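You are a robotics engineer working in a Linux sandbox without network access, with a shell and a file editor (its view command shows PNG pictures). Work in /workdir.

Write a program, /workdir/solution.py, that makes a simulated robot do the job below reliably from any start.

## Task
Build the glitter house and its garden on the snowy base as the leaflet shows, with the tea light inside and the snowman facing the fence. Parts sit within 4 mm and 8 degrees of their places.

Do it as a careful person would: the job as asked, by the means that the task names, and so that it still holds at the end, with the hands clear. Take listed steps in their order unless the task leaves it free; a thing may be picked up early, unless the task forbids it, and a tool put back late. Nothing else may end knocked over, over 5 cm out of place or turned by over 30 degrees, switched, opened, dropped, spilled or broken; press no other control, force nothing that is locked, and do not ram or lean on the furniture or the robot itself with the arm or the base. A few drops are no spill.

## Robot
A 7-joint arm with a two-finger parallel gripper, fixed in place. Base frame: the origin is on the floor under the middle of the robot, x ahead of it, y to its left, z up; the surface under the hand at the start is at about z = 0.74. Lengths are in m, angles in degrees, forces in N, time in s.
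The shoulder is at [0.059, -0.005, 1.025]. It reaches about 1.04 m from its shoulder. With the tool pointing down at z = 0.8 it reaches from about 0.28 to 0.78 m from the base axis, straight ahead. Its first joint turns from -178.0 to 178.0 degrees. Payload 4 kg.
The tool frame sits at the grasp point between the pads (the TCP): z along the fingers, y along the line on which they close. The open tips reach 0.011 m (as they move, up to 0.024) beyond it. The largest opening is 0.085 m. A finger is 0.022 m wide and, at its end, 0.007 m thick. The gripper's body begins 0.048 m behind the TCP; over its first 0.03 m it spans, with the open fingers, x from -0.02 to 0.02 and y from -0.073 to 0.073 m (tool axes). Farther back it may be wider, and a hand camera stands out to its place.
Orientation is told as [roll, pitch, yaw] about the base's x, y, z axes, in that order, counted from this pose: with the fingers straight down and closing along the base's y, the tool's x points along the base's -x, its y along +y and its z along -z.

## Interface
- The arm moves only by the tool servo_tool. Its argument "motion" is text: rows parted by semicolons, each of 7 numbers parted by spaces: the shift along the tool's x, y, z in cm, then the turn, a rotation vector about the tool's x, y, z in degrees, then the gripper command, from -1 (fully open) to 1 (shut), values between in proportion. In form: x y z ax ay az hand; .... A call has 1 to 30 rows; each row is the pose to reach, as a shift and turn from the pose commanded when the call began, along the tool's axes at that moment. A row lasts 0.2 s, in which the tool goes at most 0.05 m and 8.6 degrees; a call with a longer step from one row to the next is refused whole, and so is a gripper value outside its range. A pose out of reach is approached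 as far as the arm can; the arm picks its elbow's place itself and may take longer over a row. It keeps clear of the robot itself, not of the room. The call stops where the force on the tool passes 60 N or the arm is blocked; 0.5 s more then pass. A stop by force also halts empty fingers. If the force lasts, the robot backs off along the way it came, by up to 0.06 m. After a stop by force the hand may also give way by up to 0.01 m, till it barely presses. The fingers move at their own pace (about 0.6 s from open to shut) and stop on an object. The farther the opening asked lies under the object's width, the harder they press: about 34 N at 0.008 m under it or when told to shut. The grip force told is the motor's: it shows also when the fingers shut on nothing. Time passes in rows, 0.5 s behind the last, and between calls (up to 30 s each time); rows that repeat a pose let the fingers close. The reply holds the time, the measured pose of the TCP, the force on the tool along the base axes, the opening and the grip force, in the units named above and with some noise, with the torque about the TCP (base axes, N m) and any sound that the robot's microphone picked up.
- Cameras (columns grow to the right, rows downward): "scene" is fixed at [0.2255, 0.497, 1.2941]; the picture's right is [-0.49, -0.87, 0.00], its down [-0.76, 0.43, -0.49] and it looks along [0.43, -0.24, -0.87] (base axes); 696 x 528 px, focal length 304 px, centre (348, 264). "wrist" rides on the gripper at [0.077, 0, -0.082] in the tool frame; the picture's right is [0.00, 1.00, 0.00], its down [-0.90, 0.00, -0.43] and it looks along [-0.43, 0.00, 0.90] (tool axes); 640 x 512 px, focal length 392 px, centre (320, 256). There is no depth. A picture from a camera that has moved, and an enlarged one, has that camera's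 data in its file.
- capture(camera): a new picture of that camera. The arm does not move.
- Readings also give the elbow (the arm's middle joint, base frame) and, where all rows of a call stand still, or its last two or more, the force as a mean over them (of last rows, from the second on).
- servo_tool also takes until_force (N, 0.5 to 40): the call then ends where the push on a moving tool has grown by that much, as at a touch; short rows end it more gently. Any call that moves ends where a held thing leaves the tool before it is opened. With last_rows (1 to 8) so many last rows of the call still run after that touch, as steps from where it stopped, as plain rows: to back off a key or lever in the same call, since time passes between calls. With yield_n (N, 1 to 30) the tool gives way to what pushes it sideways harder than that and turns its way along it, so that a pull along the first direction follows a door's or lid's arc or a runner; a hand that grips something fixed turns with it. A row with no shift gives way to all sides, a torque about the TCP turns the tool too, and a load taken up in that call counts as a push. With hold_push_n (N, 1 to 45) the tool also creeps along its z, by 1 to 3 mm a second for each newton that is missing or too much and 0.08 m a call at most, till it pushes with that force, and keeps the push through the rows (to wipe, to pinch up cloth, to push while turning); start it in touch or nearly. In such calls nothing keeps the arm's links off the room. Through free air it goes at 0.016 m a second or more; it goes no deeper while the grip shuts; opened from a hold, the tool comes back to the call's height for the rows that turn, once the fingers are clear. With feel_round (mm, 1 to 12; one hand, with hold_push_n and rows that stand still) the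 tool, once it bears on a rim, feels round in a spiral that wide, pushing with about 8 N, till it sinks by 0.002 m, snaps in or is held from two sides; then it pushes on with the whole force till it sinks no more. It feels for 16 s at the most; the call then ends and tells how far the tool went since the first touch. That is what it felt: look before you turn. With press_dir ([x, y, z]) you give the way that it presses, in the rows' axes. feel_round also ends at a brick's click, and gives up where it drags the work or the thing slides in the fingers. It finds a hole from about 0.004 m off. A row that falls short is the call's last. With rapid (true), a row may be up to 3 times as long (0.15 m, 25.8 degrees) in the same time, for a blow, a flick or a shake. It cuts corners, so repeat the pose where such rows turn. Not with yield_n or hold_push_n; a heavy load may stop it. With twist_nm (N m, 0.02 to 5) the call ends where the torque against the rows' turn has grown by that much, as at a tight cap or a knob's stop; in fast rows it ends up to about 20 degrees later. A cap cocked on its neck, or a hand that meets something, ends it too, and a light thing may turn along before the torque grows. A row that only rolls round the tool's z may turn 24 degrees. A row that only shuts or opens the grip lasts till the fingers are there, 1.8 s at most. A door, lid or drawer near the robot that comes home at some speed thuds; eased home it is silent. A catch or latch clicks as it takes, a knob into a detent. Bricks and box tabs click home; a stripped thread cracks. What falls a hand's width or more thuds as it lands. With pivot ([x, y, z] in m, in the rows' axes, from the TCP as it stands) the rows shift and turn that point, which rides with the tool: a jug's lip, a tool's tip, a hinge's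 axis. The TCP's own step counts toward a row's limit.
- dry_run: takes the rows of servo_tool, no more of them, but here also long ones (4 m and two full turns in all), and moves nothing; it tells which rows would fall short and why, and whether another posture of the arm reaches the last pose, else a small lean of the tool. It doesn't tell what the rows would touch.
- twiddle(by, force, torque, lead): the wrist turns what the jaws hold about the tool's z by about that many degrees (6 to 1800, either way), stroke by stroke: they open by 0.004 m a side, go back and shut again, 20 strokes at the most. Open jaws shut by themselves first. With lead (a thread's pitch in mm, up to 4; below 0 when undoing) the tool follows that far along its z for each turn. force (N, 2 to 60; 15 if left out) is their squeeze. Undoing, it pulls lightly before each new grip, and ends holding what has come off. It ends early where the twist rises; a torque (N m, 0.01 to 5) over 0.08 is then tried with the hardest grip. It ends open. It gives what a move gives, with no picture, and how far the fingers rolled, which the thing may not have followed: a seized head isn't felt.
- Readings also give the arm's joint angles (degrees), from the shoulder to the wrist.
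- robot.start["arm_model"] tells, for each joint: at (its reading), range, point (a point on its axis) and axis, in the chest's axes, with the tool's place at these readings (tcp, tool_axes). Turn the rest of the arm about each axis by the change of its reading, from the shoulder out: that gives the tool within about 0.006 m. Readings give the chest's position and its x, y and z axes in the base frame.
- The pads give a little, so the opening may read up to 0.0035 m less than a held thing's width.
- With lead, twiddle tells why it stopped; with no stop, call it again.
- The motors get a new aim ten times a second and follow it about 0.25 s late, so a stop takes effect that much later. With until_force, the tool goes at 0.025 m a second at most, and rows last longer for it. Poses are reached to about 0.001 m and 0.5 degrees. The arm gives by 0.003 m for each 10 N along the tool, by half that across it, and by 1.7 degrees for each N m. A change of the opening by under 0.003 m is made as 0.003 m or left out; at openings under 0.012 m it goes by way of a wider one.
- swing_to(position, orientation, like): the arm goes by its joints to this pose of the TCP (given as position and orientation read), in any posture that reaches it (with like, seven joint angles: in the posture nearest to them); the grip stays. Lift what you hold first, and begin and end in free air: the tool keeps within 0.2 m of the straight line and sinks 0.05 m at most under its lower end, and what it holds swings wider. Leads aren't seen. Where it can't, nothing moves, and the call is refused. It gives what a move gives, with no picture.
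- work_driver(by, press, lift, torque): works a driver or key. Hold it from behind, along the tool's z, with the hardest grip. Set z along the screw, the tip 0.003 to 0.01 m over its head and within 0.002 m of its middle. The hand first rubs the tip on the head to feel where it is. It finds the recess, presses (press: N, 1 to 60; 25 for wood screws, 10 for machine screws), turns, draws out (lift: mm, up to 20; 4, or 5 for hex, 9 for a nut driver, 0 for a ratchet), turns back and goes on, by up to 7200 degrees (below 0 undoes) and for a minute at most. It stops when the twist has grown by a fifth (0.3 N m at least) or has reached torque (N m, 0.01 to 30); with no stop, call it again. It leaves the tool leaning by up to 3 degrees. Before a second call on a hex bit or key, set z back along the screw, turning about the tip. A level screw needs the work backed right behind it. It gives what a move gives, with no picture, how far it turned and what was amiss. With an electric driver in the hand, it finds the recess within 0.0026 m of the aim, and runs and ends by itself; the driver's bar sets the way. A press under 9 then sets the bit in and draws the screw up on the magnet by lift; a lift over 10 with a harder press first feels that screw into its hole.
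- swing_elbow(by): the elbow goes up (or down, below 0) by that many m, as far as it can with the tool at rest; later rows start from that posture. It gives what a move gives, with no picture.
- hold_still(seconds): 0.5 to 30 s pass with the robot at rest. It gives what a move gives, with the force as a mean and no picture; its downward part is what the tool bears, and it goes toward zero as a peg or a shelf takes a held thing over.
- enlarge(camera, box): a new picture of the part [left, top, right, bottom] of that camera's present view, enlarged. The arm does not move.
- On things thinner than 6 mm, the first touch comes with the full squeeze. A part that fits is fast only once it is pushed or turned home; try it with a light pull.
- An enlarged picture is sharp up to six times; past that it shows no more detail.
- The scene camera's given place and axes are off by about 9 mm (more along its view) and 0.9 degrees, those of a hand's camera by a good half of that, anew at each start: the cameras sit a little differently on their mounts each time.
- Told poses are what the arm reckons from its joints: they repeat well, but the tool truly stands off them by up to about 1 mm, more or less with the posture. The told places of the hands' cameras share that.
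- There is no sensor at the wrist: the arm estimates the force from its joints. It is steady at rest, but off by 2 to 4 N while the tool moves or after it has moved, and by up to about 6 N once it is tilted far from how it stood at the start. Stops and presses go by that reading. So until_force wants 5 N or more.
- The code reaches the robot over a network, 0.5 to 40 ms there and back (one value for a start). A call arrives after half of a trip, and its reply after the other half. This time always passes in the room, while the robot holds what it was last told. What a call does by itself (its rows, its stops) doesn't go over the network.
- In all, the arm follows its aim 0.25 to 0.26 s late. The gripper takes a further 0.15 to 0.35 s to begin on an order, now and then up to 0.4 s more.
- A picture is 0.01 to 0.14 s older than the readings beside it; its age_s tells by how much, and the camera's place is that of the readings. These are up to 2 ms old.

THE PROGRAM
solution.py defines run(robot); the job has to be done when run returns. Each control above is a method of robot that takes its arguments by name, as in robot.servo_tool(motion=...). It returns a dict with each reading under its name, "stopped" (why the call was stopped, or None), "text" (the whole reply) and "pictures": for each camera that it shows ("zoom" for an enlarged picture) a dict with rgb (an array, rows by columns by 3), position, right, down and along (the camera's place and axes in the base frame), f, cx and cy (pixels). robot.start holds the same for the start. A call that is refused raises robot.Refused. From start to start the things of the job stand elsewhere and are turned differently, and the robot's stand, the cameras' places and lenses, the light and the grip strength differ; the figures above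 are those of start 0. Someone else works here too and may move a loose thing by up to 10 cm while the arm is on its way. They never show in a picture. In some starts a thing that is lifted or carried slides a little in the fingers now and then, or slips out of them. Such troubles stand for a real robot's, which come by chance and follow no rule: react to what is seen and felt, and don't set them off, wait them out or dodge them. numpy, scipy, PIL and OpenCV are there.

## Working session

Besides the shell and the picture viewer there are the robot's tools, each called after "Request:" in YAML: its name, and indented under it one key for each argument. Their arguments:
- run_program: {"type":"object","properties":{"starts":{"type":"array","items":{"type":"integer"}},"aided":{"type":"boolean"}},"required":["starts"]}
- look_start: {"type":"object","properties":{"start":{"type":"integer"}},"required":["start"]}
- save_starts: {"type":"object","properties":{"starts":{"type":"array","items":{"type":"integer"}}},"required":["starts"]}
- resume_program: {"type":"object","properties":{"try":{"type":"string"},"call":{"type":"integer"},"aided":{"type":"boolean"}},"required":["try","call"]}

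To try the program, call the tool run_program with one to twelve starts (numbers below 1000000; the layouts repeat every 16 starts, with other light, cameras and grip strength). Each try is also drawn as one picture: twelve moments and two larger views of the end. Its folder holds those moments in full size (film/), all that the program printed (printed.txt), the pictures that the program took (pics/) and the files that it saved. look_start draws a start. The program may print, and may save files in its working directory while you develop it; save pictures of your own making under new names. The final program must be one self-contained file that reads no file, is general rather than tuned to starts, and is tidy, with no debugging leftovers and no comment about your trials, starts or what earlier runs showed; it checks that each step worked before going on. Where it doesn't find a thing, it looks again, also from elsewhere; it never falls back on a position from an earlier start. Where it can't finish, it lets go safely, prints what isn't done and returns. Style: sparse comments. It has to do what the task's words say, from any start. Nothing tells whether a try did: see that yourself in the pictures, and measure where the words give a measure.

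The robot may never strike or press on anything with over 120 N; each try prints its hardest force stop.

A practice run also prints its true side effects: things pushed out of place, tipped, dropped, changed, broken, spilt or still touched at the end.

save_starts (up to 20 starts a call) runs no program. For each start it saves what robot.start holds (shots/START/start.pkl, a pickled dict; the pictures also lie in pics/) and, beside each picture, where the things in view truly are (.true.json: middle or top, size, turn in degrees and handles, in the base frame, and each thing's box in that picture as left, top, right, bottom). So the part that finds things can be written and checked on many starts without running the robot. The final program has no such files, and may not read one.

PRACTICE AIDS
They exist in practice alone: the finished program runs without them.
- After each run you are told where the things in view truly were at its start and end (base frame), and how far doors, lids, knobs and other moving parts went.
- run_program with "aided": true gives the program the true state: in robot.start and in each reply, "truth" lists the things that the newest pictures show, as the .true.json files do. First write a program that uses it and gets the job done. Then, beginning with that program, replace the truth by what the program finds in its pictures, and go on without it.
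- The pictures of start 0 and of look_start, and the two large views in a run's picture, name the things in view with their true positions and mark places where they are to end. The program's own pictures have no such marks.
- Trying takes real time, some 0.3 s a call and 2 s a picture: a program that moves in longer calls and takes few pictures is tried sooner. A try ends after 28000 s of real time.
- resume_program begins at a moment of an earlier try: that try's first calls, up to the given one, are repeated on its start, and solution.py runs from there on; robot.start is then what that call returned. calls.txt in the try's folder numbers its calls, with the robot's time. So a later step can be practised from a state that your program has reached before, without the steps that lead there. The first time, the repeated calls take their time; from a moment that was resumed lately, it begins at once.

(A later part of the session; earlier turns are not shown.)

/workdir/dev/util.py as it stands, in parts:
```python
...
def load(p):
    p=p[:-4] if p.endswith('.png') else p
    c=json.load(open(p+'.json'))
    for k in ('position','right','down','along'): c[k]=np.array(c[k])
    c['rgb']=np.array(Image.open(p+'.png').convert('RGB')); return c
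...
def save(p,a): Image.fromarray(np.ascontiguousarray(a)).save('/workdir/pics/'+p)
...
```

View /workdir/pics/a.png

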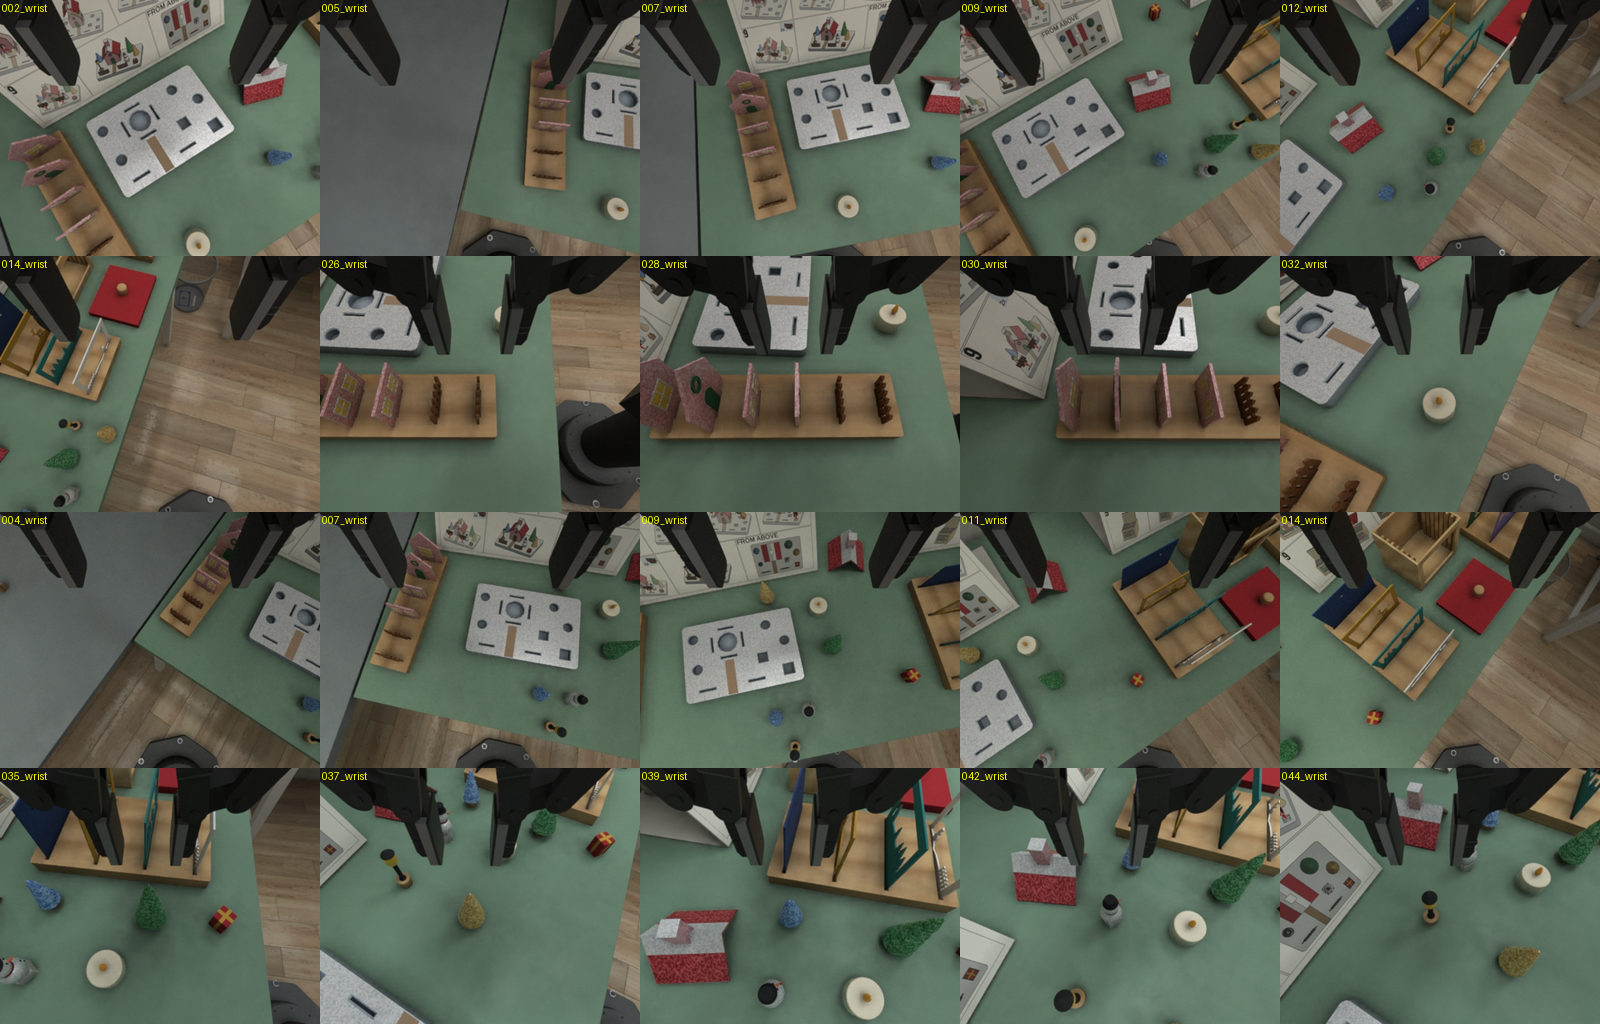

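```bash
cd /workdir; cat src/a_kit.py
```

```text
"""Builds the glitter house and its garden on the snowy base, in the leaflet's order.

The hand camera is calibrated on the base. Parts are found by matching small solid models
to its pictures, gripped where the hand has room and reach, measured again in the fingers,
set into their sockets by feel, and checked. What has moved, tipped or dropped is looked
for again and stood up.
"""
import cv2
import numpy as np
from scipy import ndimage
from scipy.optimize import least_squares
from scipy.spatial import ConvexHull, cKDTree
from scipy.spatial.transform import Rotation

MM = 0.001
X, Y, Z = np.eye(3)
TABLE_GUESS = 0.74
BOARD = 18 * MM  # height of the base and of the rack
DEPTH = 11 * MM  # of sockets and slots


class Setback(Exception):
    """A step did not work out; it may be tried afresh."""


# ---------------------------------------------------------------- poses

def turn(axis, degrees):
    return Rotation.from_rotvec(np.multiply(axis, degrees), degrees=True).as_matrix()


def rotvec(rot):
    return Rotation.from_matrix(rot).as_rotvec(degrees=True)


def pose(place=(0, 0, 0), rot=np.eye(3)):
    out = np.eye(4)
    out[:3, :3], out[:3, 3] = rot, place
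    return out


def spin(degrees, place=(0, 0, 0)):
    return pose(place, turn(Z, degrees))


def shifted(frame, by):
    return pose(frame[:3, 3] + by, frame[:3, :3])


def inverse(frame):
    return pose(-frame[:3, 3] @ frame[:3, :3], frame[:3, :3].T)


def apply(frame, points):
    return points @ frame[:3, :3].T + frame[:3, 3]


def norm(vectors):
    return np.linalg.norm(vectors, axis=-1)


def unit(vectors):
    return vectors / (norm(vectors)[..., None] + 1e-12)


def angle(a, b):
    return np.degrees(np.arccos(np.clip(unit(a) @ unit(b), -1, 1)))


def yaw_of(frame):
    return np.degrees(np.arctan2(frame[1, 0], frame[0, 0]))


def gap(a, b):
    """Distance and angle between two poses."""
    return norm(a[:3, 3] - b[:3, 3]), norm(rotvec(a[:3, :3].T @ b[:3, :3]))


def grid(centre, half, step):
    ticks = np.arange(-half, half + step / 2, step)
    return np.stack(np.meshgrid(centre[0] + ticks, centre[1] + ticks), -1).reshape(-1, 2)


# ---------------------------------------------------------------- the kit, in mm

class Piece:
    """A convex solid of one colour."""

    def __init__(self, colour, corners):
        self.colour = colour
        self.corners = np.array(corners, float) * MM
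        self.hull = ConvexHull(self.corners)
        self.planes = np.unique(self.hull.equations.round(6), axis=0)
        self.centre = self.corners.mean(0)
        self.radius = norm(self.corners - self.centre).max()

    def skin(self, spacing):
        """Evenly spread surface points and their normals."""
        a, b, c = self.corners[self.hull.simplices].transpose(1, 0, 2)
        area = np.cumsum(norm(np.cross(b - a, c - a))) / 2
        k = np.arange(max(int(area[-1] / spacing ** 2), 1)) + 0.5
        face = np.searchsorted(area, k / len(k) * area[-1])
        u, v = np.sqrt(k * 0.754878 % 1)[:, None], (k * 0.56984 % 1)[:, None]
        points = a[face] * (1 - u) + b[face] * u * (1 - v) + c[face] * u * v
        return points, self.hull.equations[face, :3]

    def contains(self, points):
        return (points @ self.planes[:, :3].T + self.planes[:, 3]).max(1) < 0.02 * MM


def box(colour, xs, ys, zs):
    return Piece(colour, [(x, y, z) for x in xs for y in ys for z in zs])


def slab(colour, outline, ys):
    return Piece(colour, [(x, y, z) for x, z in outline for y in ys])


def circle(radius, count=24, at=(0, 0)):
    a = np.arange(count) * 2 * np.pi / count
    return np.c_[at[0] + radius * np.cos(a), at[1] + radius * np.sin(a)]


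def lathe(colour, *rings):
    return Piece(colour, [(x, y, z) for radius, z in rings for x, y in circle(radius)])


def ball(colour, radius, z):
    return lathe(colour, *[(radius * np.cos(a), z + radius * np.sin(a)) for a in np.linspace(-1.4, 1.4, 11)])


def board(colour, half_x, half_y, rounding):
    rim = [(x + np.sign(x) * (half_x - rounding), y + np.sign(y) * (half_y - rounding))
           for x, y in circle(rounding, 24) @ turn(Z, 7.5)[:2, :2]]
    return Piece(colour, [(x, y, z) for x, y in rim for z in (0, BOARD / MM)])


class Grip:
    """The fingers close along `axis` on `centre`, with their tips `beyond` mm past it."""

    def __init__(self, centre, axis, width, beyond, cost=0.0):
        self.centre, self.axis = np.multiply(centre, MM), np.array(axis, float)
        self.width, self.beyond, self.cost = width * MM, beyond * MM, cost


class Shape:
    """A kind of thing. It looks the same in `folds` turns about its z (24 stands for round)."""

    def __init__(self, pieces, folds=1, grips=(), soft=False, panel=False, spacing=2.5):
        self.pieces, self.folds, self.grips, self.soft, self.panel = pieces, folds, grips, soft, panel
        self.corners = np.vstack([p.corners for p in pieces])
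        self.height = self.corners[:, 2].max()
        self.middle = (self.corners.min(0) + self.corners.max(0)) / 2
        self.radius = norm(self.corners - self.middle).max()
        self.spacing = spacing * MM
        points, normals, colours = [], [], []
        for piece in pieces:
            p, n = piece.skin(self.spacing)
            bare = ~np.any([other.contains(p + 0.05 * MM * n) for other in pieces], axis=0)
            points.append(p[bare]), normals.append(n[bare]), colours.extend([piece.colour] * bare.sum())
        self.skin, self.normals, self.colours = np.vstack(points), np.vstack(normals), np.array(colours)
        self.cloud = np.vstack([self.skin] + [p.corners[::1 + len(p.corners) // 50] for p in pieces])


def tree(colour, radius, height, grip_z, width):
    radii, zs = np.linspace(radius, 3, 6), np.linspace(14, height, 6)
    tiers = [lathe(colour, (radii[k], zs[k]), (radii[k + 1] - 1.2, zs[k + 1])) for k in range(4)]
    top = lathe(colour, (radii[4], zs[4]), (1.3, height - 1.2), (0.2, height))
    return Shape([lathe('trunk', (9, 0), (9, 14)), *tiers, top], 24,
                 [Grip((0, 0, grip_z), Y, width, 0)], soft=True)


def panel(colour, pieces, folds, grips):
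    return Shape([box(colour, (-15, 15), (-1.5, 1.5), (0, 11))] + pieces, folds, grips, panel=True)


def window(x, z, half_x, half_z):
    return box('yellow', (x - half_x, x + half_x), (-1.7, 1.7), (z - half_z, z + half_z))


def gable(pieces, folds, grips):
    face = slab('pink', [(-32, 11), (32, 11), (32, 59), (0, 91), (-32, 59)], (-1.5, 1.5))
    return panel('pink', [face] + pieces, folds, grips + [Grip((0, 0, 46), X, 64, 10, 2.0)])


def roof():
    pieces = [box('pink', (-8, 8), (-8, 8), (42, 66.5)), box('snow', (-8.3, 8.3), (-8.3, 8.3), (66.5, 68))]
    for s in (-1, 1):
        pieces.append(slab('red', [(0, 42), (0, 45.5), (42 * s, 3.5), (42 * s, 0)], (-39, 39)))
        pieces.append(slab('snow', [(0, 45.5), (0, 46.1), (16 * s, 30.1), (16 * s, 29.5)], (-39, 39)))
    grips = [Grip((0, 0, z), axis, 16, 9, cost) for axis in (X, Y) for z, cost in ((58, 0), (62, 0.5))]
    return Shape(pieces, 2, grips)


def snowman():
    nose = Piece('orange', [(0, -14.2, 45)] + [(x, -8.3, z) for x, z in circle(1.7, 8, (0, 45))])
    pieces = [box('grey', (-9, 9), (-9, 9), (0, 13)), ball('snow', 12.2, 24.5), ball('snow', 8.8, 43.5),
              lathe('red', (8, 34.5), (8, 38)), lathe('black', (8.4, 50.5), (8.4, 52)),
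              lathe('black', (6, 52), (6, 61)), nose]
    return Shape(pieces, 1, [Grip((0, 0, 24.5), turn(Z, a)[:, 0], 24.4, 7) for a in range(-50, 51, 10)])


def fence():
    pickets = [slab('brown', [(x - 2.7, 11), (x + 2.7, 11), (x + 2.7, 32.5), (x, 36), (x - 2.7, 32.5)], (-1.5, 1.5))
               for x in np.linspace(-21.8, 21.8, 6)]
    rails = [box('brown', (-24, 24), (-1.4, 1.4), zs) for zs in ((11, 16.5), (26, 30))]
    grips = [Grip((x, 0, z), Y, 3, 6, abs(x) / 25 + (z - 25) / 8) for x in (0, -8.7, 8.7) for z in (25, 28, 31)]
    return panel('brown', pickets + rails, 2, grips + [Grip((0, 0, 26), X, 49, 6, 3.0)])


def leaflet():
    return Shape([Piece('paper', [(x, y + dy, z) for x in (-210, 210) for y, z in ((0, 0), (189, 265))
                                  for dy in (0, 4)])], spacing=9)


SHAPES = {
    'tea light': Shape([lathe('cream', (18.5, 0), (18.5, 22.2), (17.7, 23)),
                        lathe('orange', (2, 23), (4, 29), (0.5, 40))], 24,
                       [Grip((0, 0, 18), Y, 37, 5), Grip((0, 0, 21), Y, 37, 4, 1.0),
                        Grip((0, 0, 12), Y, 37, 5, 2.0)]),
    'window gable': gable([window(0, 43, 10, 10)], 2, [Grip((0, 0, 75), Y, 3, 9)]),
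    'door gable': gable([slab('dark green', circle(8.3, 16, (0, 64)), (-4.5, -1.5)),
                         slab('dark green', [(-9.5, 11), (9.5, 11), *circle(9.5, 16, (0, 34.5))], (-2.1, -1.5))], 1,
                        [Grip((0, 0, 81), Y, 3, 7)]
                        + [Grip((s * x, 0, z), Y, 3, 7, 0.5) for s in (-1, 1) for x, z in ((12, 76), (21, 60))]),
    'low wall': panel('pink', [box('pink', (-27.5, 27.5), (-1.5, 1.5), (11, 55)),
                               window(-13, 33.5, 6.8, 8.3), window(13, 33.5, 6.8, 8.3)], 2,
                      [Grip((0, 0, 44), Y, 3, 10), Grip((0, 0, 36), X, 55, 8, 3.0)]),
    'roof': roof(),
    'green tree': tree('green', 19, 91, 41, 24.6),
    'gold tree': tree('gold', 16, 74, 35, 21.0),
    'blue tree': tree('blue', 14, 61, 30, 18.8),
    'present': Shape([box('red', (-10, 10), (-10, 10), (0, 28)), box('yellow', (-2, 2), (-10.1, 10.1), (0.2, 28.1)),
                      box('yellow', (-10.1, 10.1), (-2, 2), (0.2, 28.1))], 4,
                     [Grip((0, 0, z), axis, 20, 6, cost) for axis in (X, Y)
                      for z, cost in ((20, 0), (24, 0.5), (14, 2.0))], spacing=2),
    'snowman': snowman(),
    'lamp post': Shape([lathe('wood', (9, 0), (9, 14.5)), lathe('black', (5, 14.5), (3, 20)),
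                        lathe('black', (3, 20), (3, 51)), lathe('yellow', (7, 51), (7, 64)),
                        lathe('black', (7.9, 64), (1.5, 70))], 24, [Grip((0, 0, 58), Y, 15.6, 8)], spacing=2),
    'fence': fence(),
}
RACK = Shape([board('wood', 37.5, 135, 4)], 2, spacing=5)
RACK_SLOTS = [pose((0, y * MM, BOARD - DEPTH)) for y in range(-115, 116, 46)]
LEAFLET = leaflet()

# The leaflet's steps: part, socket (x, y, turn) on the base, and the side from which to come in.
STEPS = [
    ('tea light', (-25, 28, 0), (0, 0)),
    ('window gable', (-25, 58, 0), (0, 0)),
    ('low wall', (-55.5, 28, 90), (0, -4)),
    ('low wall', (5.5, 28, 90), (0, -4)),
    ('door gable', (-25, -2, 0), (0, -4)),
    ('roof', (-25, 28, 0), (0, 0)),
    ('blue tree', (-92, 46, 0), (0, 0)),
    ('gold tree', (88, 8, 0), (0, 0)),
    ('green tree', (56, 48, 0), (0, 0)),
    ('present', (86, -50, 0), (0, 0)),
    ('snowman', (40, -18, 0), (0, 0)),
    ('lamp post', (-88, -16, 0), (0, 0)),
    ('fence', (-72, -58, 0), (0, 0)),
    ('fence', (22, -58, 0), (0, 0)),
]
ROOF_SEAT = BOARD + 38 * MM


def seat_of(name, socket):
    x, y, yaw = socket
    return spin(yaw, (x * MM, y * MM, ROOF_SEAT if name == 'roof' else BOARD - DEPTH))


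def base_marks():
    """Outlines of the sockets' mouths and of the path."""
    def oblong(half_x, half_y):
        return np.array([(-half_x, -half_y), (half_x, -half_y), (half_x, half_y), (-half_x, half_y)])

    marks = [('path', oblong(9, 33) + (-25, -42))]
    for name, (x, y, yaw), _ in STEPS:
        if SHAPES[name].panel:
            outline = oblong(16.9, 3.15) @ turn(Z, yaw)[:2, :2]
        elif SHAPES[name].folds == 24:
            outline = circle(21 if name == 'tea light' else 11.1, 12) @ turn(Z, 15)[:2, :2]
        elif name != 'roof':
            outline = oblong(11.75, 11.75) if name == 'present' else oblong(10.75, 10.75)
        else:
            continue
        marks.append(('hole', outline + (x, y)))
    return marks


def base_edges():
    """Points on the borders of the snow, and the way out of the snow at each."""
    rim = np.array([(-112, -76), (-112, 76), (112, 76), (112, -76)])
    points, normals = [], []
    for outline, spare in [(rim, 9)] + [(outline, 1) for _, outline in base_marks()]:
        for a, b in zip(outline, np.roll(outline, -1, 0)):
            along, length = unit(b - a), norm(b - a) - 2 * spare
            count = max(int(length / 3), 1)
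            for k in range(count):
                points.append([*(a + along * (spare + length * (k + 0.5) / count)) * MM, BOARD])
                normals.append([-along[1], along[0], 0])
    return np.array(points), np.array(normals)


BASE = Shape([board('snow', 112, 76, 8)] + [Piece(colour, [(x, y, z) for x, y in outline for z in (17, 18.1)])
                                           for colour, outline in base_marks()], spacing=4)
BASE_EDGES = base_edges()


class Thing:
    """A thing on the table; one that has a holder moves with it."""

    def __init__(self, name, shape, local, holder=None):
        self.name, self.shape, self.local, self.holder = name, shape, local, holder

    @property
    def pose(self):
        return self.local if self.holder is None else self.holder.pose @ self.local

    @property
    def middle(self):
        return apply(self.pose, self.shape.middle)

    def put(self, frame, holder=None):
        self.holder, self.local = holder, frame if holder is None else inverse(holder.pose) @ frame
```

```bash
cd /workdir; cat src/b_arm.py; cat dev/d1.py; cat dev/util.py; cat dev/calib.py; cat dev/mont.py; ls runs shots dev
```

```text
# ---------------------------------------------------------------- the arm and its hand

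FINGERS_DOWN = np.diag([-1.0, 1.0, -1.0])
WIDEST = 85 * MM
CAMERA_AT = np.array([0.077, 0, -0.082])
CAMERA_ALONG = unit(np.array([-0.43, 0, 0.90]))


def tip_reach(opening):
    """How far the finger tips stand out beyond the TCP."""
    return (np.sqrt(57.15 ** 2 - (opening / MM / 2 - 5.2) ** 2) - 32.8) * MM


def hand_boxes(opening):
    """The +y half of the hand as boxes (centres, half sizes) in the tool frame; the pad is first."""
    y, tip = opening / MM / 2, tip_reach(opening) / MM
    boxes = [((0, y + 3.5, tip - 19), (11, 3.5, 19)), ((0, y + 10, tip - 25), (11, 4, 19)),
             ((0, y + 17, tip - 52), (15, 17, 7)), ((0, 0, -78), (15, 44, 28)), ((0, 0, -200), (38, 38, 96)),
             ((-43, 0, -107), (14, 19, 22)), ((82, 0, -104), (19, 15, 19)), ((40, 0, -160), (41, 46, 24))]
    knuckle = np.array([57 + y / 6, -68 - y * 0.58])
    for start, end, half_x in (((y + 26, tip - 54), knuckle, 14), ((y + 7, tip - 45), (12.7, -81), 19.5)):
        boxes += [((0, *at), (half_x, 7.5, 7.5)) for at in np.linspace(start, end, 5)[1:]]
    return np.array(boxes, float).transpose(1, 0, 2) * MM


def hand_shape(opening, margin=1.2):
    """The part of the hand that its camera can see."""
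    pieces = [box('black', *[(c - h - margin, c + h + margin) for c, h in zip(centre * (1, side, 1), half)])
              for centre, half in zip(*hand_boxes(opening) / MM) if centre[2] > -76 for side in (-1, 1)]
    return Shape(pieces, spacing=1000)


def tool_pose(place, yaw, pitch=0.0):
    return pose(place, turn(Z, yaw) @ turn(Y, pitch) @ FINGERS_DOWN)


def view_pose(target, yaw, pitch, distance):
    """The tool pose from which the hand camera looks at `target`."""
    rot = tool_pose(target, yaw, pitch)[:3, :3]
    return pose(target - rot @ (CAMERA_AT + CAMERA_ALONG * distance), rot)


def lean_and_yaw(tool):
    """Splits a tool orientation into a turn about the vertical, followed by a lean."""
    lean = unit(np.cross(-Z, tool[:3, 2])) * angle(-Z, tool[:3, 2])
    return lean, yaw_of(turn(lean, -1) @ tool[:3, :3] @ FINGERS_DOWN)


class Arm:
    def __init__(self, robot):
        self.robot = robot
        model = robot.start['arm_model']
        joints = np.array(model['point'])
        self.shoulder = robot.start['chest position'] + np.r_[joints[0, :2], joints[1, 2]]
        self.span = norm(joints[3] - joints[1]) + norm(joints[5] - joints[3])
        self.hand_length = norm(model['tcp'] - joints[5])
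        self.asked = WIDEST
        self.note(robot.start)

    def note(self, reply):
        self.reply = reply
        rot = Rotation.from_euler('xyz', reply['orientation'], degrees=True).as_matrix()
        self.pose = pose(reply['position'], rot @ FINGERS_DOWN)
        self.opening, self.squeeze = reply['opening'], reply['finger_force']
        return reply

    def bearing(self, place):
        return np.degrees(np.arctan2(place[1] - self.shoulder[1], place[0] - self.shoulder[0]))

    def wrist(self, tool):
        return tool[:3, 3] - self.hand_length * tool[:3, 2]

    def slack(self, tool):
        """How much farther the arm could stretch."""
        return self.span - norm(self.wrist(tool) - self.shoulder)

    def winding(self, tool, near=-180.0):
        """The hand's turn against the arm's plane; the last joint allows about -360 to 0."""
        return near + (lean_and_yaw(tool)[1] - self.bearing(self.wrist(tool)) - near + 180) % 360 - 180

    def within_reach(self, tool, slack=0.012):
        """The same pose, leaned outward as far as the reach demands."""
        axis = turn(Z, self.bearing(tool[:3, 3])) @ -Y
        for degrees in range(0, 60, 2):
            leaned = pose(tool[:3, 3], turn(axis, degrees) @ tool[:3, :3])
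            if self.slack(leaned) >= slack:
                break
        return leaned

    def line(self, start, goal, step, unwind=False):
        """Poses from start to goal; with `unwind`, round the way that the last joint allows."""
        (lean0, yaw0), (lean1, yaw1) = lean_and_yaw(start), lean_and_yaw(goal)
        by = (yaw1 - yaw0 + 180) % 360 - 180
        if unwind:
            now = self.winding(start, self.reply['joint angles'][6] - 180)
            swing = (self.bearing(self.wrist(goal)) - self.bearing(self.wrist(start)) + 180) % 360 - 180
            ways = [by + k for k in (-360, 0, 360) if -368 < now + by + k - swing < 8]
            by = min(ways, key=abs)
        shift = goal[:3, 3] - start[:3, 3]
        count = int(max(norm(shift) / step, (abs(by) + norm(lean1 - lean0)) / 7.5)) + 1
        return [pose(start[:3, 3] + shift * s,
                     turn(lean0 + (lean1 - lean0) * s, 1) @ turn(Z, yaw0 + by * s) @ FINGERS_DOWN)
                for s in np.arange(1, count + 1) / count]

    def rows(self, poses):
        hand = np.clip(1 - 2 * self.asked / WIDEST, -1, 1)
        steps = [inverse(self.pose) @ p for p in poses]
        return '; '.join(' '.join(f'{v:.4f}' for v in (*s[:3, 3] * 100, *rotvec(s[:3, :3]), hand)) for s in steps)

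    def follow(self, poses, **options):
        """Goes through the poses; returns why it was stopped, or None."""
        while poses:
            path = self.dense([self.pose] + poses)
            batch, poses = path[:20], path[20:]
            rest = [] if poses or options else [batch[-1]]
            stopped = self.note(self.robot.servo_tool(motion=self.rows(batch + rest), **options))['stopped']
            if stopped:
                return stopped
        return None

    @staticmethod
    def dense(poses):
        out = []
        for a, b in zip(poses, poses[1:]):
            distance, degrees = gap(a, b)
            count = int(max(distance / 0.048, degrees / 8.4)) + 1
            by = rotvec(a[:3, :3].T @ b[:3, :3])
            out += [pose(a[:3, 3] + (b[:3, 3] - a[:3, 3]) * s, a[:3, :3] @ turn(by, s))
                    for s in np.arange(1, count + 1) / count]
        return out

    def move(self, goal, step=0.02, **options):
        return self.follow(self.line(self.pose, goal, step), **options)

    def settle(self, goal):
        """Takes out what a long move has left over."""
        for _ in range(3):
            distance, degrees = gap(self.pose, goal)
            if distance < 0.2 * MM and degrees < 0.2 or self.move(goal, 0.01):
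                break

    def fingers(self, opening):
        self.asked = min(opening, WIDEST)
        self.note(self.robot.servo_tool(motion=self.rows([self.pose] * 4)))

    def swing(self, goal):
        """Goes to a pose in free air by the joints, into the elbow-up posture."""
        orientation = Rotation.from_matrix(goal[:3, :3] @ FINGERS_DOWN).as_euler('xyz', degrees=True)
        like = [self.bearing(goal[:3, 3]), 30, 0, 80, 0, 70, self.winding(goal) + 180]
        self.note(self.robot.swing_to(position=goal[:3, 3].tolist(), orientation=orientation.tolist(),
                                      like=[float(v) for v in like]))

    def reaches(self, poses):
        return 'fall short' not in self.robot.dry_run(motion=self.rows(poses))['text']

import pickle
def run(robot):
    arm=Arm(robot); T={}
    def upd(r):
        for t in r['truth']: T.setdefault(t['name'],[]); T[t['name']]=[u for u in T[t['name']] if norm(np.array(u['centre'])-t['centre'])>.01 and t['name'] in('low wall','picket fence')]+[t]
    upd(robot.start); B=np.array(T['snowy base'][0]['centre']); B[2]=.758; az=arm.bearing(B); log=[]
    def go(p):
        s=arm.follow([arm.within_reach(q) for q in arm.line(arm.pose,p,.04,True)])
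        if s: print('STOP',s)
    def shot(tag):
        r=robot.capture(camera='wrist'); upd(r); log.append((tag,r['pictures']['wrist'],arm.pose,arm.opening,r['truth']))
    arm.swing(arm.within_reach(view_pose(B,az-25,12,.36))); shot('first')
    for a in (32,10,-12,-34,-54):
        P=np.r_[arm.shoulder[:2],.74]+turn(Z,az+a)@[.58,0,0]
        go(view_pose(P,az+a-15,10,.42)); shot('survey')
    for rel,pitch,d in ((-20,-12,.24),(-100,8,.24),(-190,18,.27)):
        go(view_pose(B,az+rel,pitch,d)); shot('calib')
    arm.fingers(.03)
    for n in ('picket fence','low wall','door gable','battery tea light','green tree','gold tree','blue tree','snowman figure','model lamp post','tiny present','red roof'):
        t=T[n][0]; P=np.array(t['centre']); yaw=t['yaw'] if t['size'][1]<.01 else arm.bearing(P)-60
        go(tool_pose([*P[:2],.895],yaw)); shot(n)
    pickle.dump((log,T),open('log.pkl','wb'))
import numpy as np, cv2, json, glob, pickle
from PIL import Image
from scipy.spatial.transform import Rotation as Rot
def load(p):
    p=p[:-4] if p.endswith('.png') else p
    c=json.load(open(p+'.json'))
    for k in ('position','right','down','along'): c[k]=np.array(c[k])
    c['rgb']=np.array(Image.open(p+'.png').convert('RGB')); return c
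def proj(c,P):
    d=np.asarray(P,float)-c['position']; z=d@c['along']
    return np.stack([c['cx']+c['f']*(d@c['right'])/z, c['cy']+c['f']*(d@c['down'])/z],-1)
def Rz(a): return Rot.from_euler('z',a,degrees=True).as_matrix()
def save(p,a): Image.fromarray(np.ascontiguousarray(a)).save('/workdir/pics/'+p)
def rect(c,o,ex,ey,xr,yr,res):
    xs=np.arange(xr[0],xr[1],res)+res/2; ys=np.arange(yr[1],yr[0],-res)-res/2
    X,Y=np.meshgrid(xs,ys); P=o+X[...,None]*ex+Y[...,None]*ey
    uv=(proj(c,P)-0.5).astype(np.float32)
    return cv2.remap(c['rgb'],uv[...,0],uv[...,1],cv2.INTER_CUBIC)
def grid(im,xr,yr,res,step=0.01):
    im=im.copy(); o=im.copy()
    for k in range(int(np.ceil(xr[0]/step)),int(xr[1]/step)+1):
        u=int(round((k*step-xr[0])/res)); cv2.line(o,(u,0),(u,im.shape[0]),(255,0,0),1); cv2.putText(im,str(int(round(k*step*1000))),(u+1,10),0,0.35,(255,255,0))
    for k in range(int(np.ceil(yr[0]/step)),int(yr[1]/step)+1):
        v=int(round((yr[1]-k*step)/res)); cv2.line(o,(0,v),(im.shape[1],v),(255,0,0),1); cv2.putText(im,str(int(round(k*step*1000))),(0,v-1),0,0.35,(255,255,0))
    return cv2.addWeighted(im,0.75,o,0.25,0)
from util import *
from scipy.optimize import least_squares
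G=dict(tea=[-25,28,20.3],blue=[-92,46,10.5],green=[56,48,10.5],gold=[88,8,10.5],lamp=[-88,-16,10.5],
 snow=[40,-18,10.6,10.6],pres=[86,-50,11.65,11.65],back=[-25,58,16.8,3.1],door=[-25,-2,16.8,3.1],wl=[-55.4,28,3.1,16.8],wr=[5.4,28,3.1,16.8],
 f1=[-72,-58,16.8,3.1],f2=[22,-58,16.8,3.1],path=[-25,-42,9,33])
def edges(G):
    P=[];N=[];K=[]
    def seg(a,b,n,k,step=3.):
        a=np.array(a,float);b=np.array(b,float);m=max(1,int(np.linalg.norm(b-a)/step))
        for i in range(m): P.append(a+(b-a)*(i+.5)/m);N.append(n);K.append(k)
    for k,g in G.items():
        c=np.array(g[:2],float)
        if len(g)==3:
            for a in np.radians(np.arange(12)*30):
                n=np.array([np.cos(a),np.sin(a)]);P.append(c+n*g[2]);N.append(-n);K.append(k)
        else:
            w,h=g[2:]
            for s in(-1,1):
                seg(c+[-w+1,s*h],c+[w-1,s*h],[0,-s],k);seg(c+[s*w,-h+1],c+[s*w,h-1],[-s,0],k)
    for s in(-1,1):
        seg([-103,s*76],[103,s*76],[0,s],'out');seg([s*112,-67],[s*112,67],[s,0],'out')
    z=np.zeros((len(P),1))
    return np.hstack([P,z])/1000,np.hstack([N,z]),np.array(K)
def corr(c,h):
    R=np.array([c['right'],c['down'],c['along']]); d=dict(c)
    d['position']=c['position']+R.T@h[:3]; R=Rot.from_rotvec(h[3:6]).as_matrix()@R
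    d['right'],d['down'],d['along']=R
    if len(h)>6: d['f']=c['f']*(1+h[6])
    return d
def measure(c,P,N,rng):
    T=np.cross(N,[0,0,1]); s=np.linspace(-rng,rng,41); t=np.linspace(-.0013,.0013,7)
    Q=P[:,None,None]+s[None,:,None,None]*N[:,None,None]+t[None,None,:,None]*T[:,None,None]
    uv=(proj(c,Q)-.5).astype(np.float32).reshape(len(P),-1,2)
    I=cv2.remap(np.minimum(c['rgb'][...,2],c['rgb'][...,0]*1.05).astype(np.float32),uv[...,0],uv[...,1],cv2.INTER_LINEAR).reshape(len(P),41,7).mean(2)
    L=np.percentile(I[:,:16],60,axis=1)[:,None]+1e-3
    g=np.clip((I/L-.62)/.36,0,1)
    cs=np.cumsum(g-.5,1); k=cs.argmax(1)
    ok=(k>2)&(k<38)&(L[:,0]>0.5*np.median(L))&(I.min(1)>0)
    k=np.clip(k,0,39); i=np.arange(len(P)); fr=(g[i,k]-.5)/np.maximum(g[i,k]-g[i,k+1],1e-3)
    e=s[k]+np.clip(fr,0,1)*(s[1]-s[0])
    return e,ok
def run(views,b0,G,h=None,fitG=False,nh=6,verbose=True):
    x=np.r_[b0,np.zeros(nh) if h is None else h]
    for rng in ([.008,.008,.006,.004] if h is None else [])+[.003,.002,.002]:
        P,N,K=edges(G); obs=[]
        if rng>.005: m=(K=='out'); P,N,K=P[m],N[m],K[m]
        for c in views:
            d=corr(c,x[4:]); R=Rz(x[3]); Pw=P@R.T+x[:3]; Nw=N@R.T
            e,ok=measure(d,Pw,Nw,rng); obs.append((proj(d,Pw+e[:,None]*Nw)[ok],ok))
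        def res(x):
            out=[]
            for c,(uv,ok) in zip(views,obs):
                d=corr(c,x[4:]); R=Rz(x[3])
                ray=((uv[:,0]-d['cx'])/d['f'])[:,None]*d['right']+((uv[:,1]-d['cy'])/d['f'])[:,None]*d['down']+d['along']
                W=d['position']+ray*((x[2]-d['position'][2])/ray[:,2])[:,None]
                out.append((((W-x[:3])@R-P[ok])*N[ok]).sum(1)*1000)
            return np.concatenate(out)
        x=least_squares(res,x,loss='cauchy',f_scale=rng*100,x_scale=np.r_[[.001]*3,.3,[.001]*3,[.003]*(nh-3)]).x
        r=res(x)
    if verbose: print('base',np.round(x[:4],4),'h mm',np.round(x[4:7]*1000,2),'deg',np.round(np.degrees(x[7:10]),2),x[10:],'mad',np.median(abs(r)).round(3),len(r))
    idx=np.concatenate([np.nonzero(ok)[0] for _,ok in obs]); vi=np.concatenate([np.full(ok.sum(),i) for i,(_,ok) in enumerate(obs)])
    if fitG:
        for k in list(G)+['out']:
            m=(K[idx]==k)&(abs(r)<1.2); n=N[idx][m][:,:2]
            A=np.c_[n,-np.ones(m.sum())] if k!='out' and len(G[k])==3 else np.c_[n,-abs(n)]
            s=least_squares(lambda s:A@s-r[m],np.zeros(A.shape[1]),loss='cauchy',f_scale=.2).x
            if k!='out': G[k]=list(np.round(np.array(G[k])+s,2)); print(k,np.array(G[k]))
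            else: print(k,s.round(2))
    if verbose:
        for i in range(len(views)):
            m=(vi==i)&(abs(r)<1); n=N[idx][m][:,:2]; p=P[idx][m][:,:2]
            A=np.c_[n,(n*p).sum(1)*10,(n[:,1]*p[:,0]-n[:,0]*p[:,1])*10]
            print(i,m.sum(),np.linalg.lstsq(A,r[m],rcond=None)[0].round(2),end='; ')
        print()
    return x
if __name__=='__main__':
    V=[load(f) for f in sorted(glob.glob('../runs/004_start13/pics/*wrist.png'))[1:]]
    x=run(V,[0.418,0.423,0.758,-47],G)
    run(V,x[:4],G,x[4:],fitG=True,verbose=False)
    x=run(V,x[:4],G,x[4:],fitG=True)
    x=run(V,x[:4],G,np.r_[x[4:],0],nh=7)
import sys
from PIL import Image, ImageDraw
# usage: mont.py out cols scale rot files...
out,cols,scale,rot=sys.argv[1],int(sys.argv[2]),float(sys.argv[3]),int(sys.argv[4]); fs=sys.argv[5:]
ims=[Image.open(f).convert('RGB').rotate(rot,expand=True) for f in fs]
w=int(max(i.width for i in ims)*scale);h=int(max(i.height for i in ims)*scale)
W=Image.new('RGB',(w*cols,h*((len(ims)+cols-1)//cols)))
for k,(i,f) in enumerate(zip(ims,fs)):
    i=i.resize((int(i.width*scale),int(i.height*scale)),Image.LANCZOS); ImageDraw.Draw(i).text((2,2),f.split('/')[-1][:-4],fill=(255,255,0))
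    W.paste(i,((k%cols)*w,(k//cols)*h))
W.save(out)
dev:
calib.py
d1.py
e1.py
e2.py
e3.py
e4.py
e5.py
e6.py
h6.npy
head.py
mont.py
t1.py
t2.py
t3.py
util.py

runs:
002_start0
003_start0
004_start13
005_start6
006_start1
006_start14
006_start17
006_start24
006_start30
006_start8
007_start1
007_start24
008_start10
008_start3
008_start5
008_start9

shots:
0
1
10
11
12
13
14
15
2
3
4
5
6
7
8
9
```

```bash
cd /workdir; cat > dev/c1.py <<'E'
import pickle,numpy as np
from PIL import Image
for s in (3,9):
    log,T=pickle.load(open(f'/workdir/runs/008_start{s}/log.pkl','rb'))
    ims=[l[1]['rgb'] for l in log]
    print([l[0] for l in log])
    if s==3:
        W=np.vstack([np.hstack([ims[2],ims[3]]),np.hstack([ims[4],ims[7]])])
        Image.fromarray(W).save('/workdir/pics/a.png')
    print(log[0][1].keys(), log[0][4][0])
E
python3 dev/c1.py; ls start0 start0/pics shots/3 shots/3/pics
```

```text
['first', 'survey', 'survey', 'survey', 'survey', 'survey', 'calib', 'calib', 'calib', 'picket fence', 'low wall', 'door gable', 'battery tea light', 'green tree', 'gold tree', 'blue tree', 'snowman figure', 'model lamp post', 'tiny present', 'red roof']
dict_keys(['position', 'right', 'down', 'along', 'f', 'cx', 'cy', 'age_s', 'rgb']) {'name': 'snowy base', 'centre': [0.518, 0.397, 0.749], 'size': [0.224, 0.152, 0.018], 'yaw': -43.0, 'tilt': 0, 'foot_top_z': [0.74, 0.758]}
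['first', 'survey', 'survey', 'survey', 'survey', 'survey', 'calib', 'calib', 'calib', 'picket fence', 'low wall', 'door gable', 'battery tea light', 'green tree', 'gold tree', 'blue tree', 'snowman figure', 'model lamp post', 'tiny present', 'red roof']
dict_keys(['position', 'right', 'down', 'along', 'f', 'cx', 'cy', 'age_s', 'rgb']) {'name': 'snowy base', 'centre': [0.585, 0.162, 0.749], 'size': [0.224, 0.152, 0.018], 'yaw': -2.0, 'tilt': 0, 'foot_top_z': [0.74, 0.758]}
shots/3:
pics
start.pkl

shots/3/pics:
000_scene.json
000_scene.png
000_scene.true.json
000_wrist.json
000_wrist.png
000_wrist.true.json

start0:
pics

start0/pics:
000_scene.json
000_scene.png
000_wrist.json
000_wrist.png
```

View /workdir/pics/a.png

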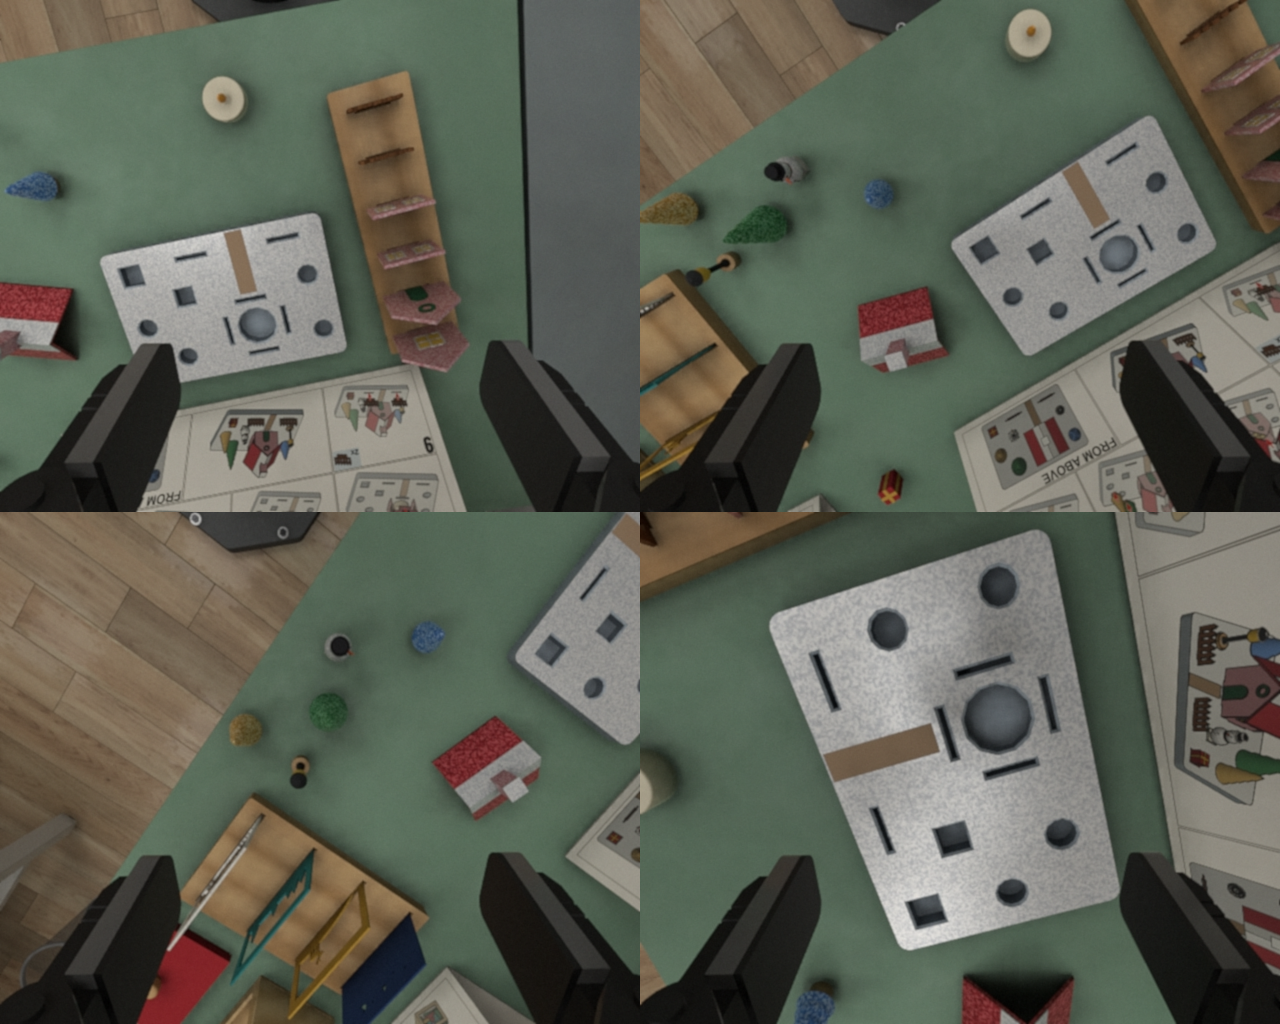

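```bash
cd /workdir; python3 dev/mont.py pics/a.png 4 0.56 0 $(for i in $(seq 0 15); do echo shots/$i/pics/000_scene.png; done); python3 - <<'E'
import json,glob
for s in range(16):
    t=json.load(open(f'/workdir/shots/{s}/pics/000_scene.true.json'))
    if s==0: print(type(t), (t if isinstance(t,dict) else t[0]).keys() if 1 else '')
E
```

```text
<class 'dict'> dict_keys(['time_s', 'things'])
```

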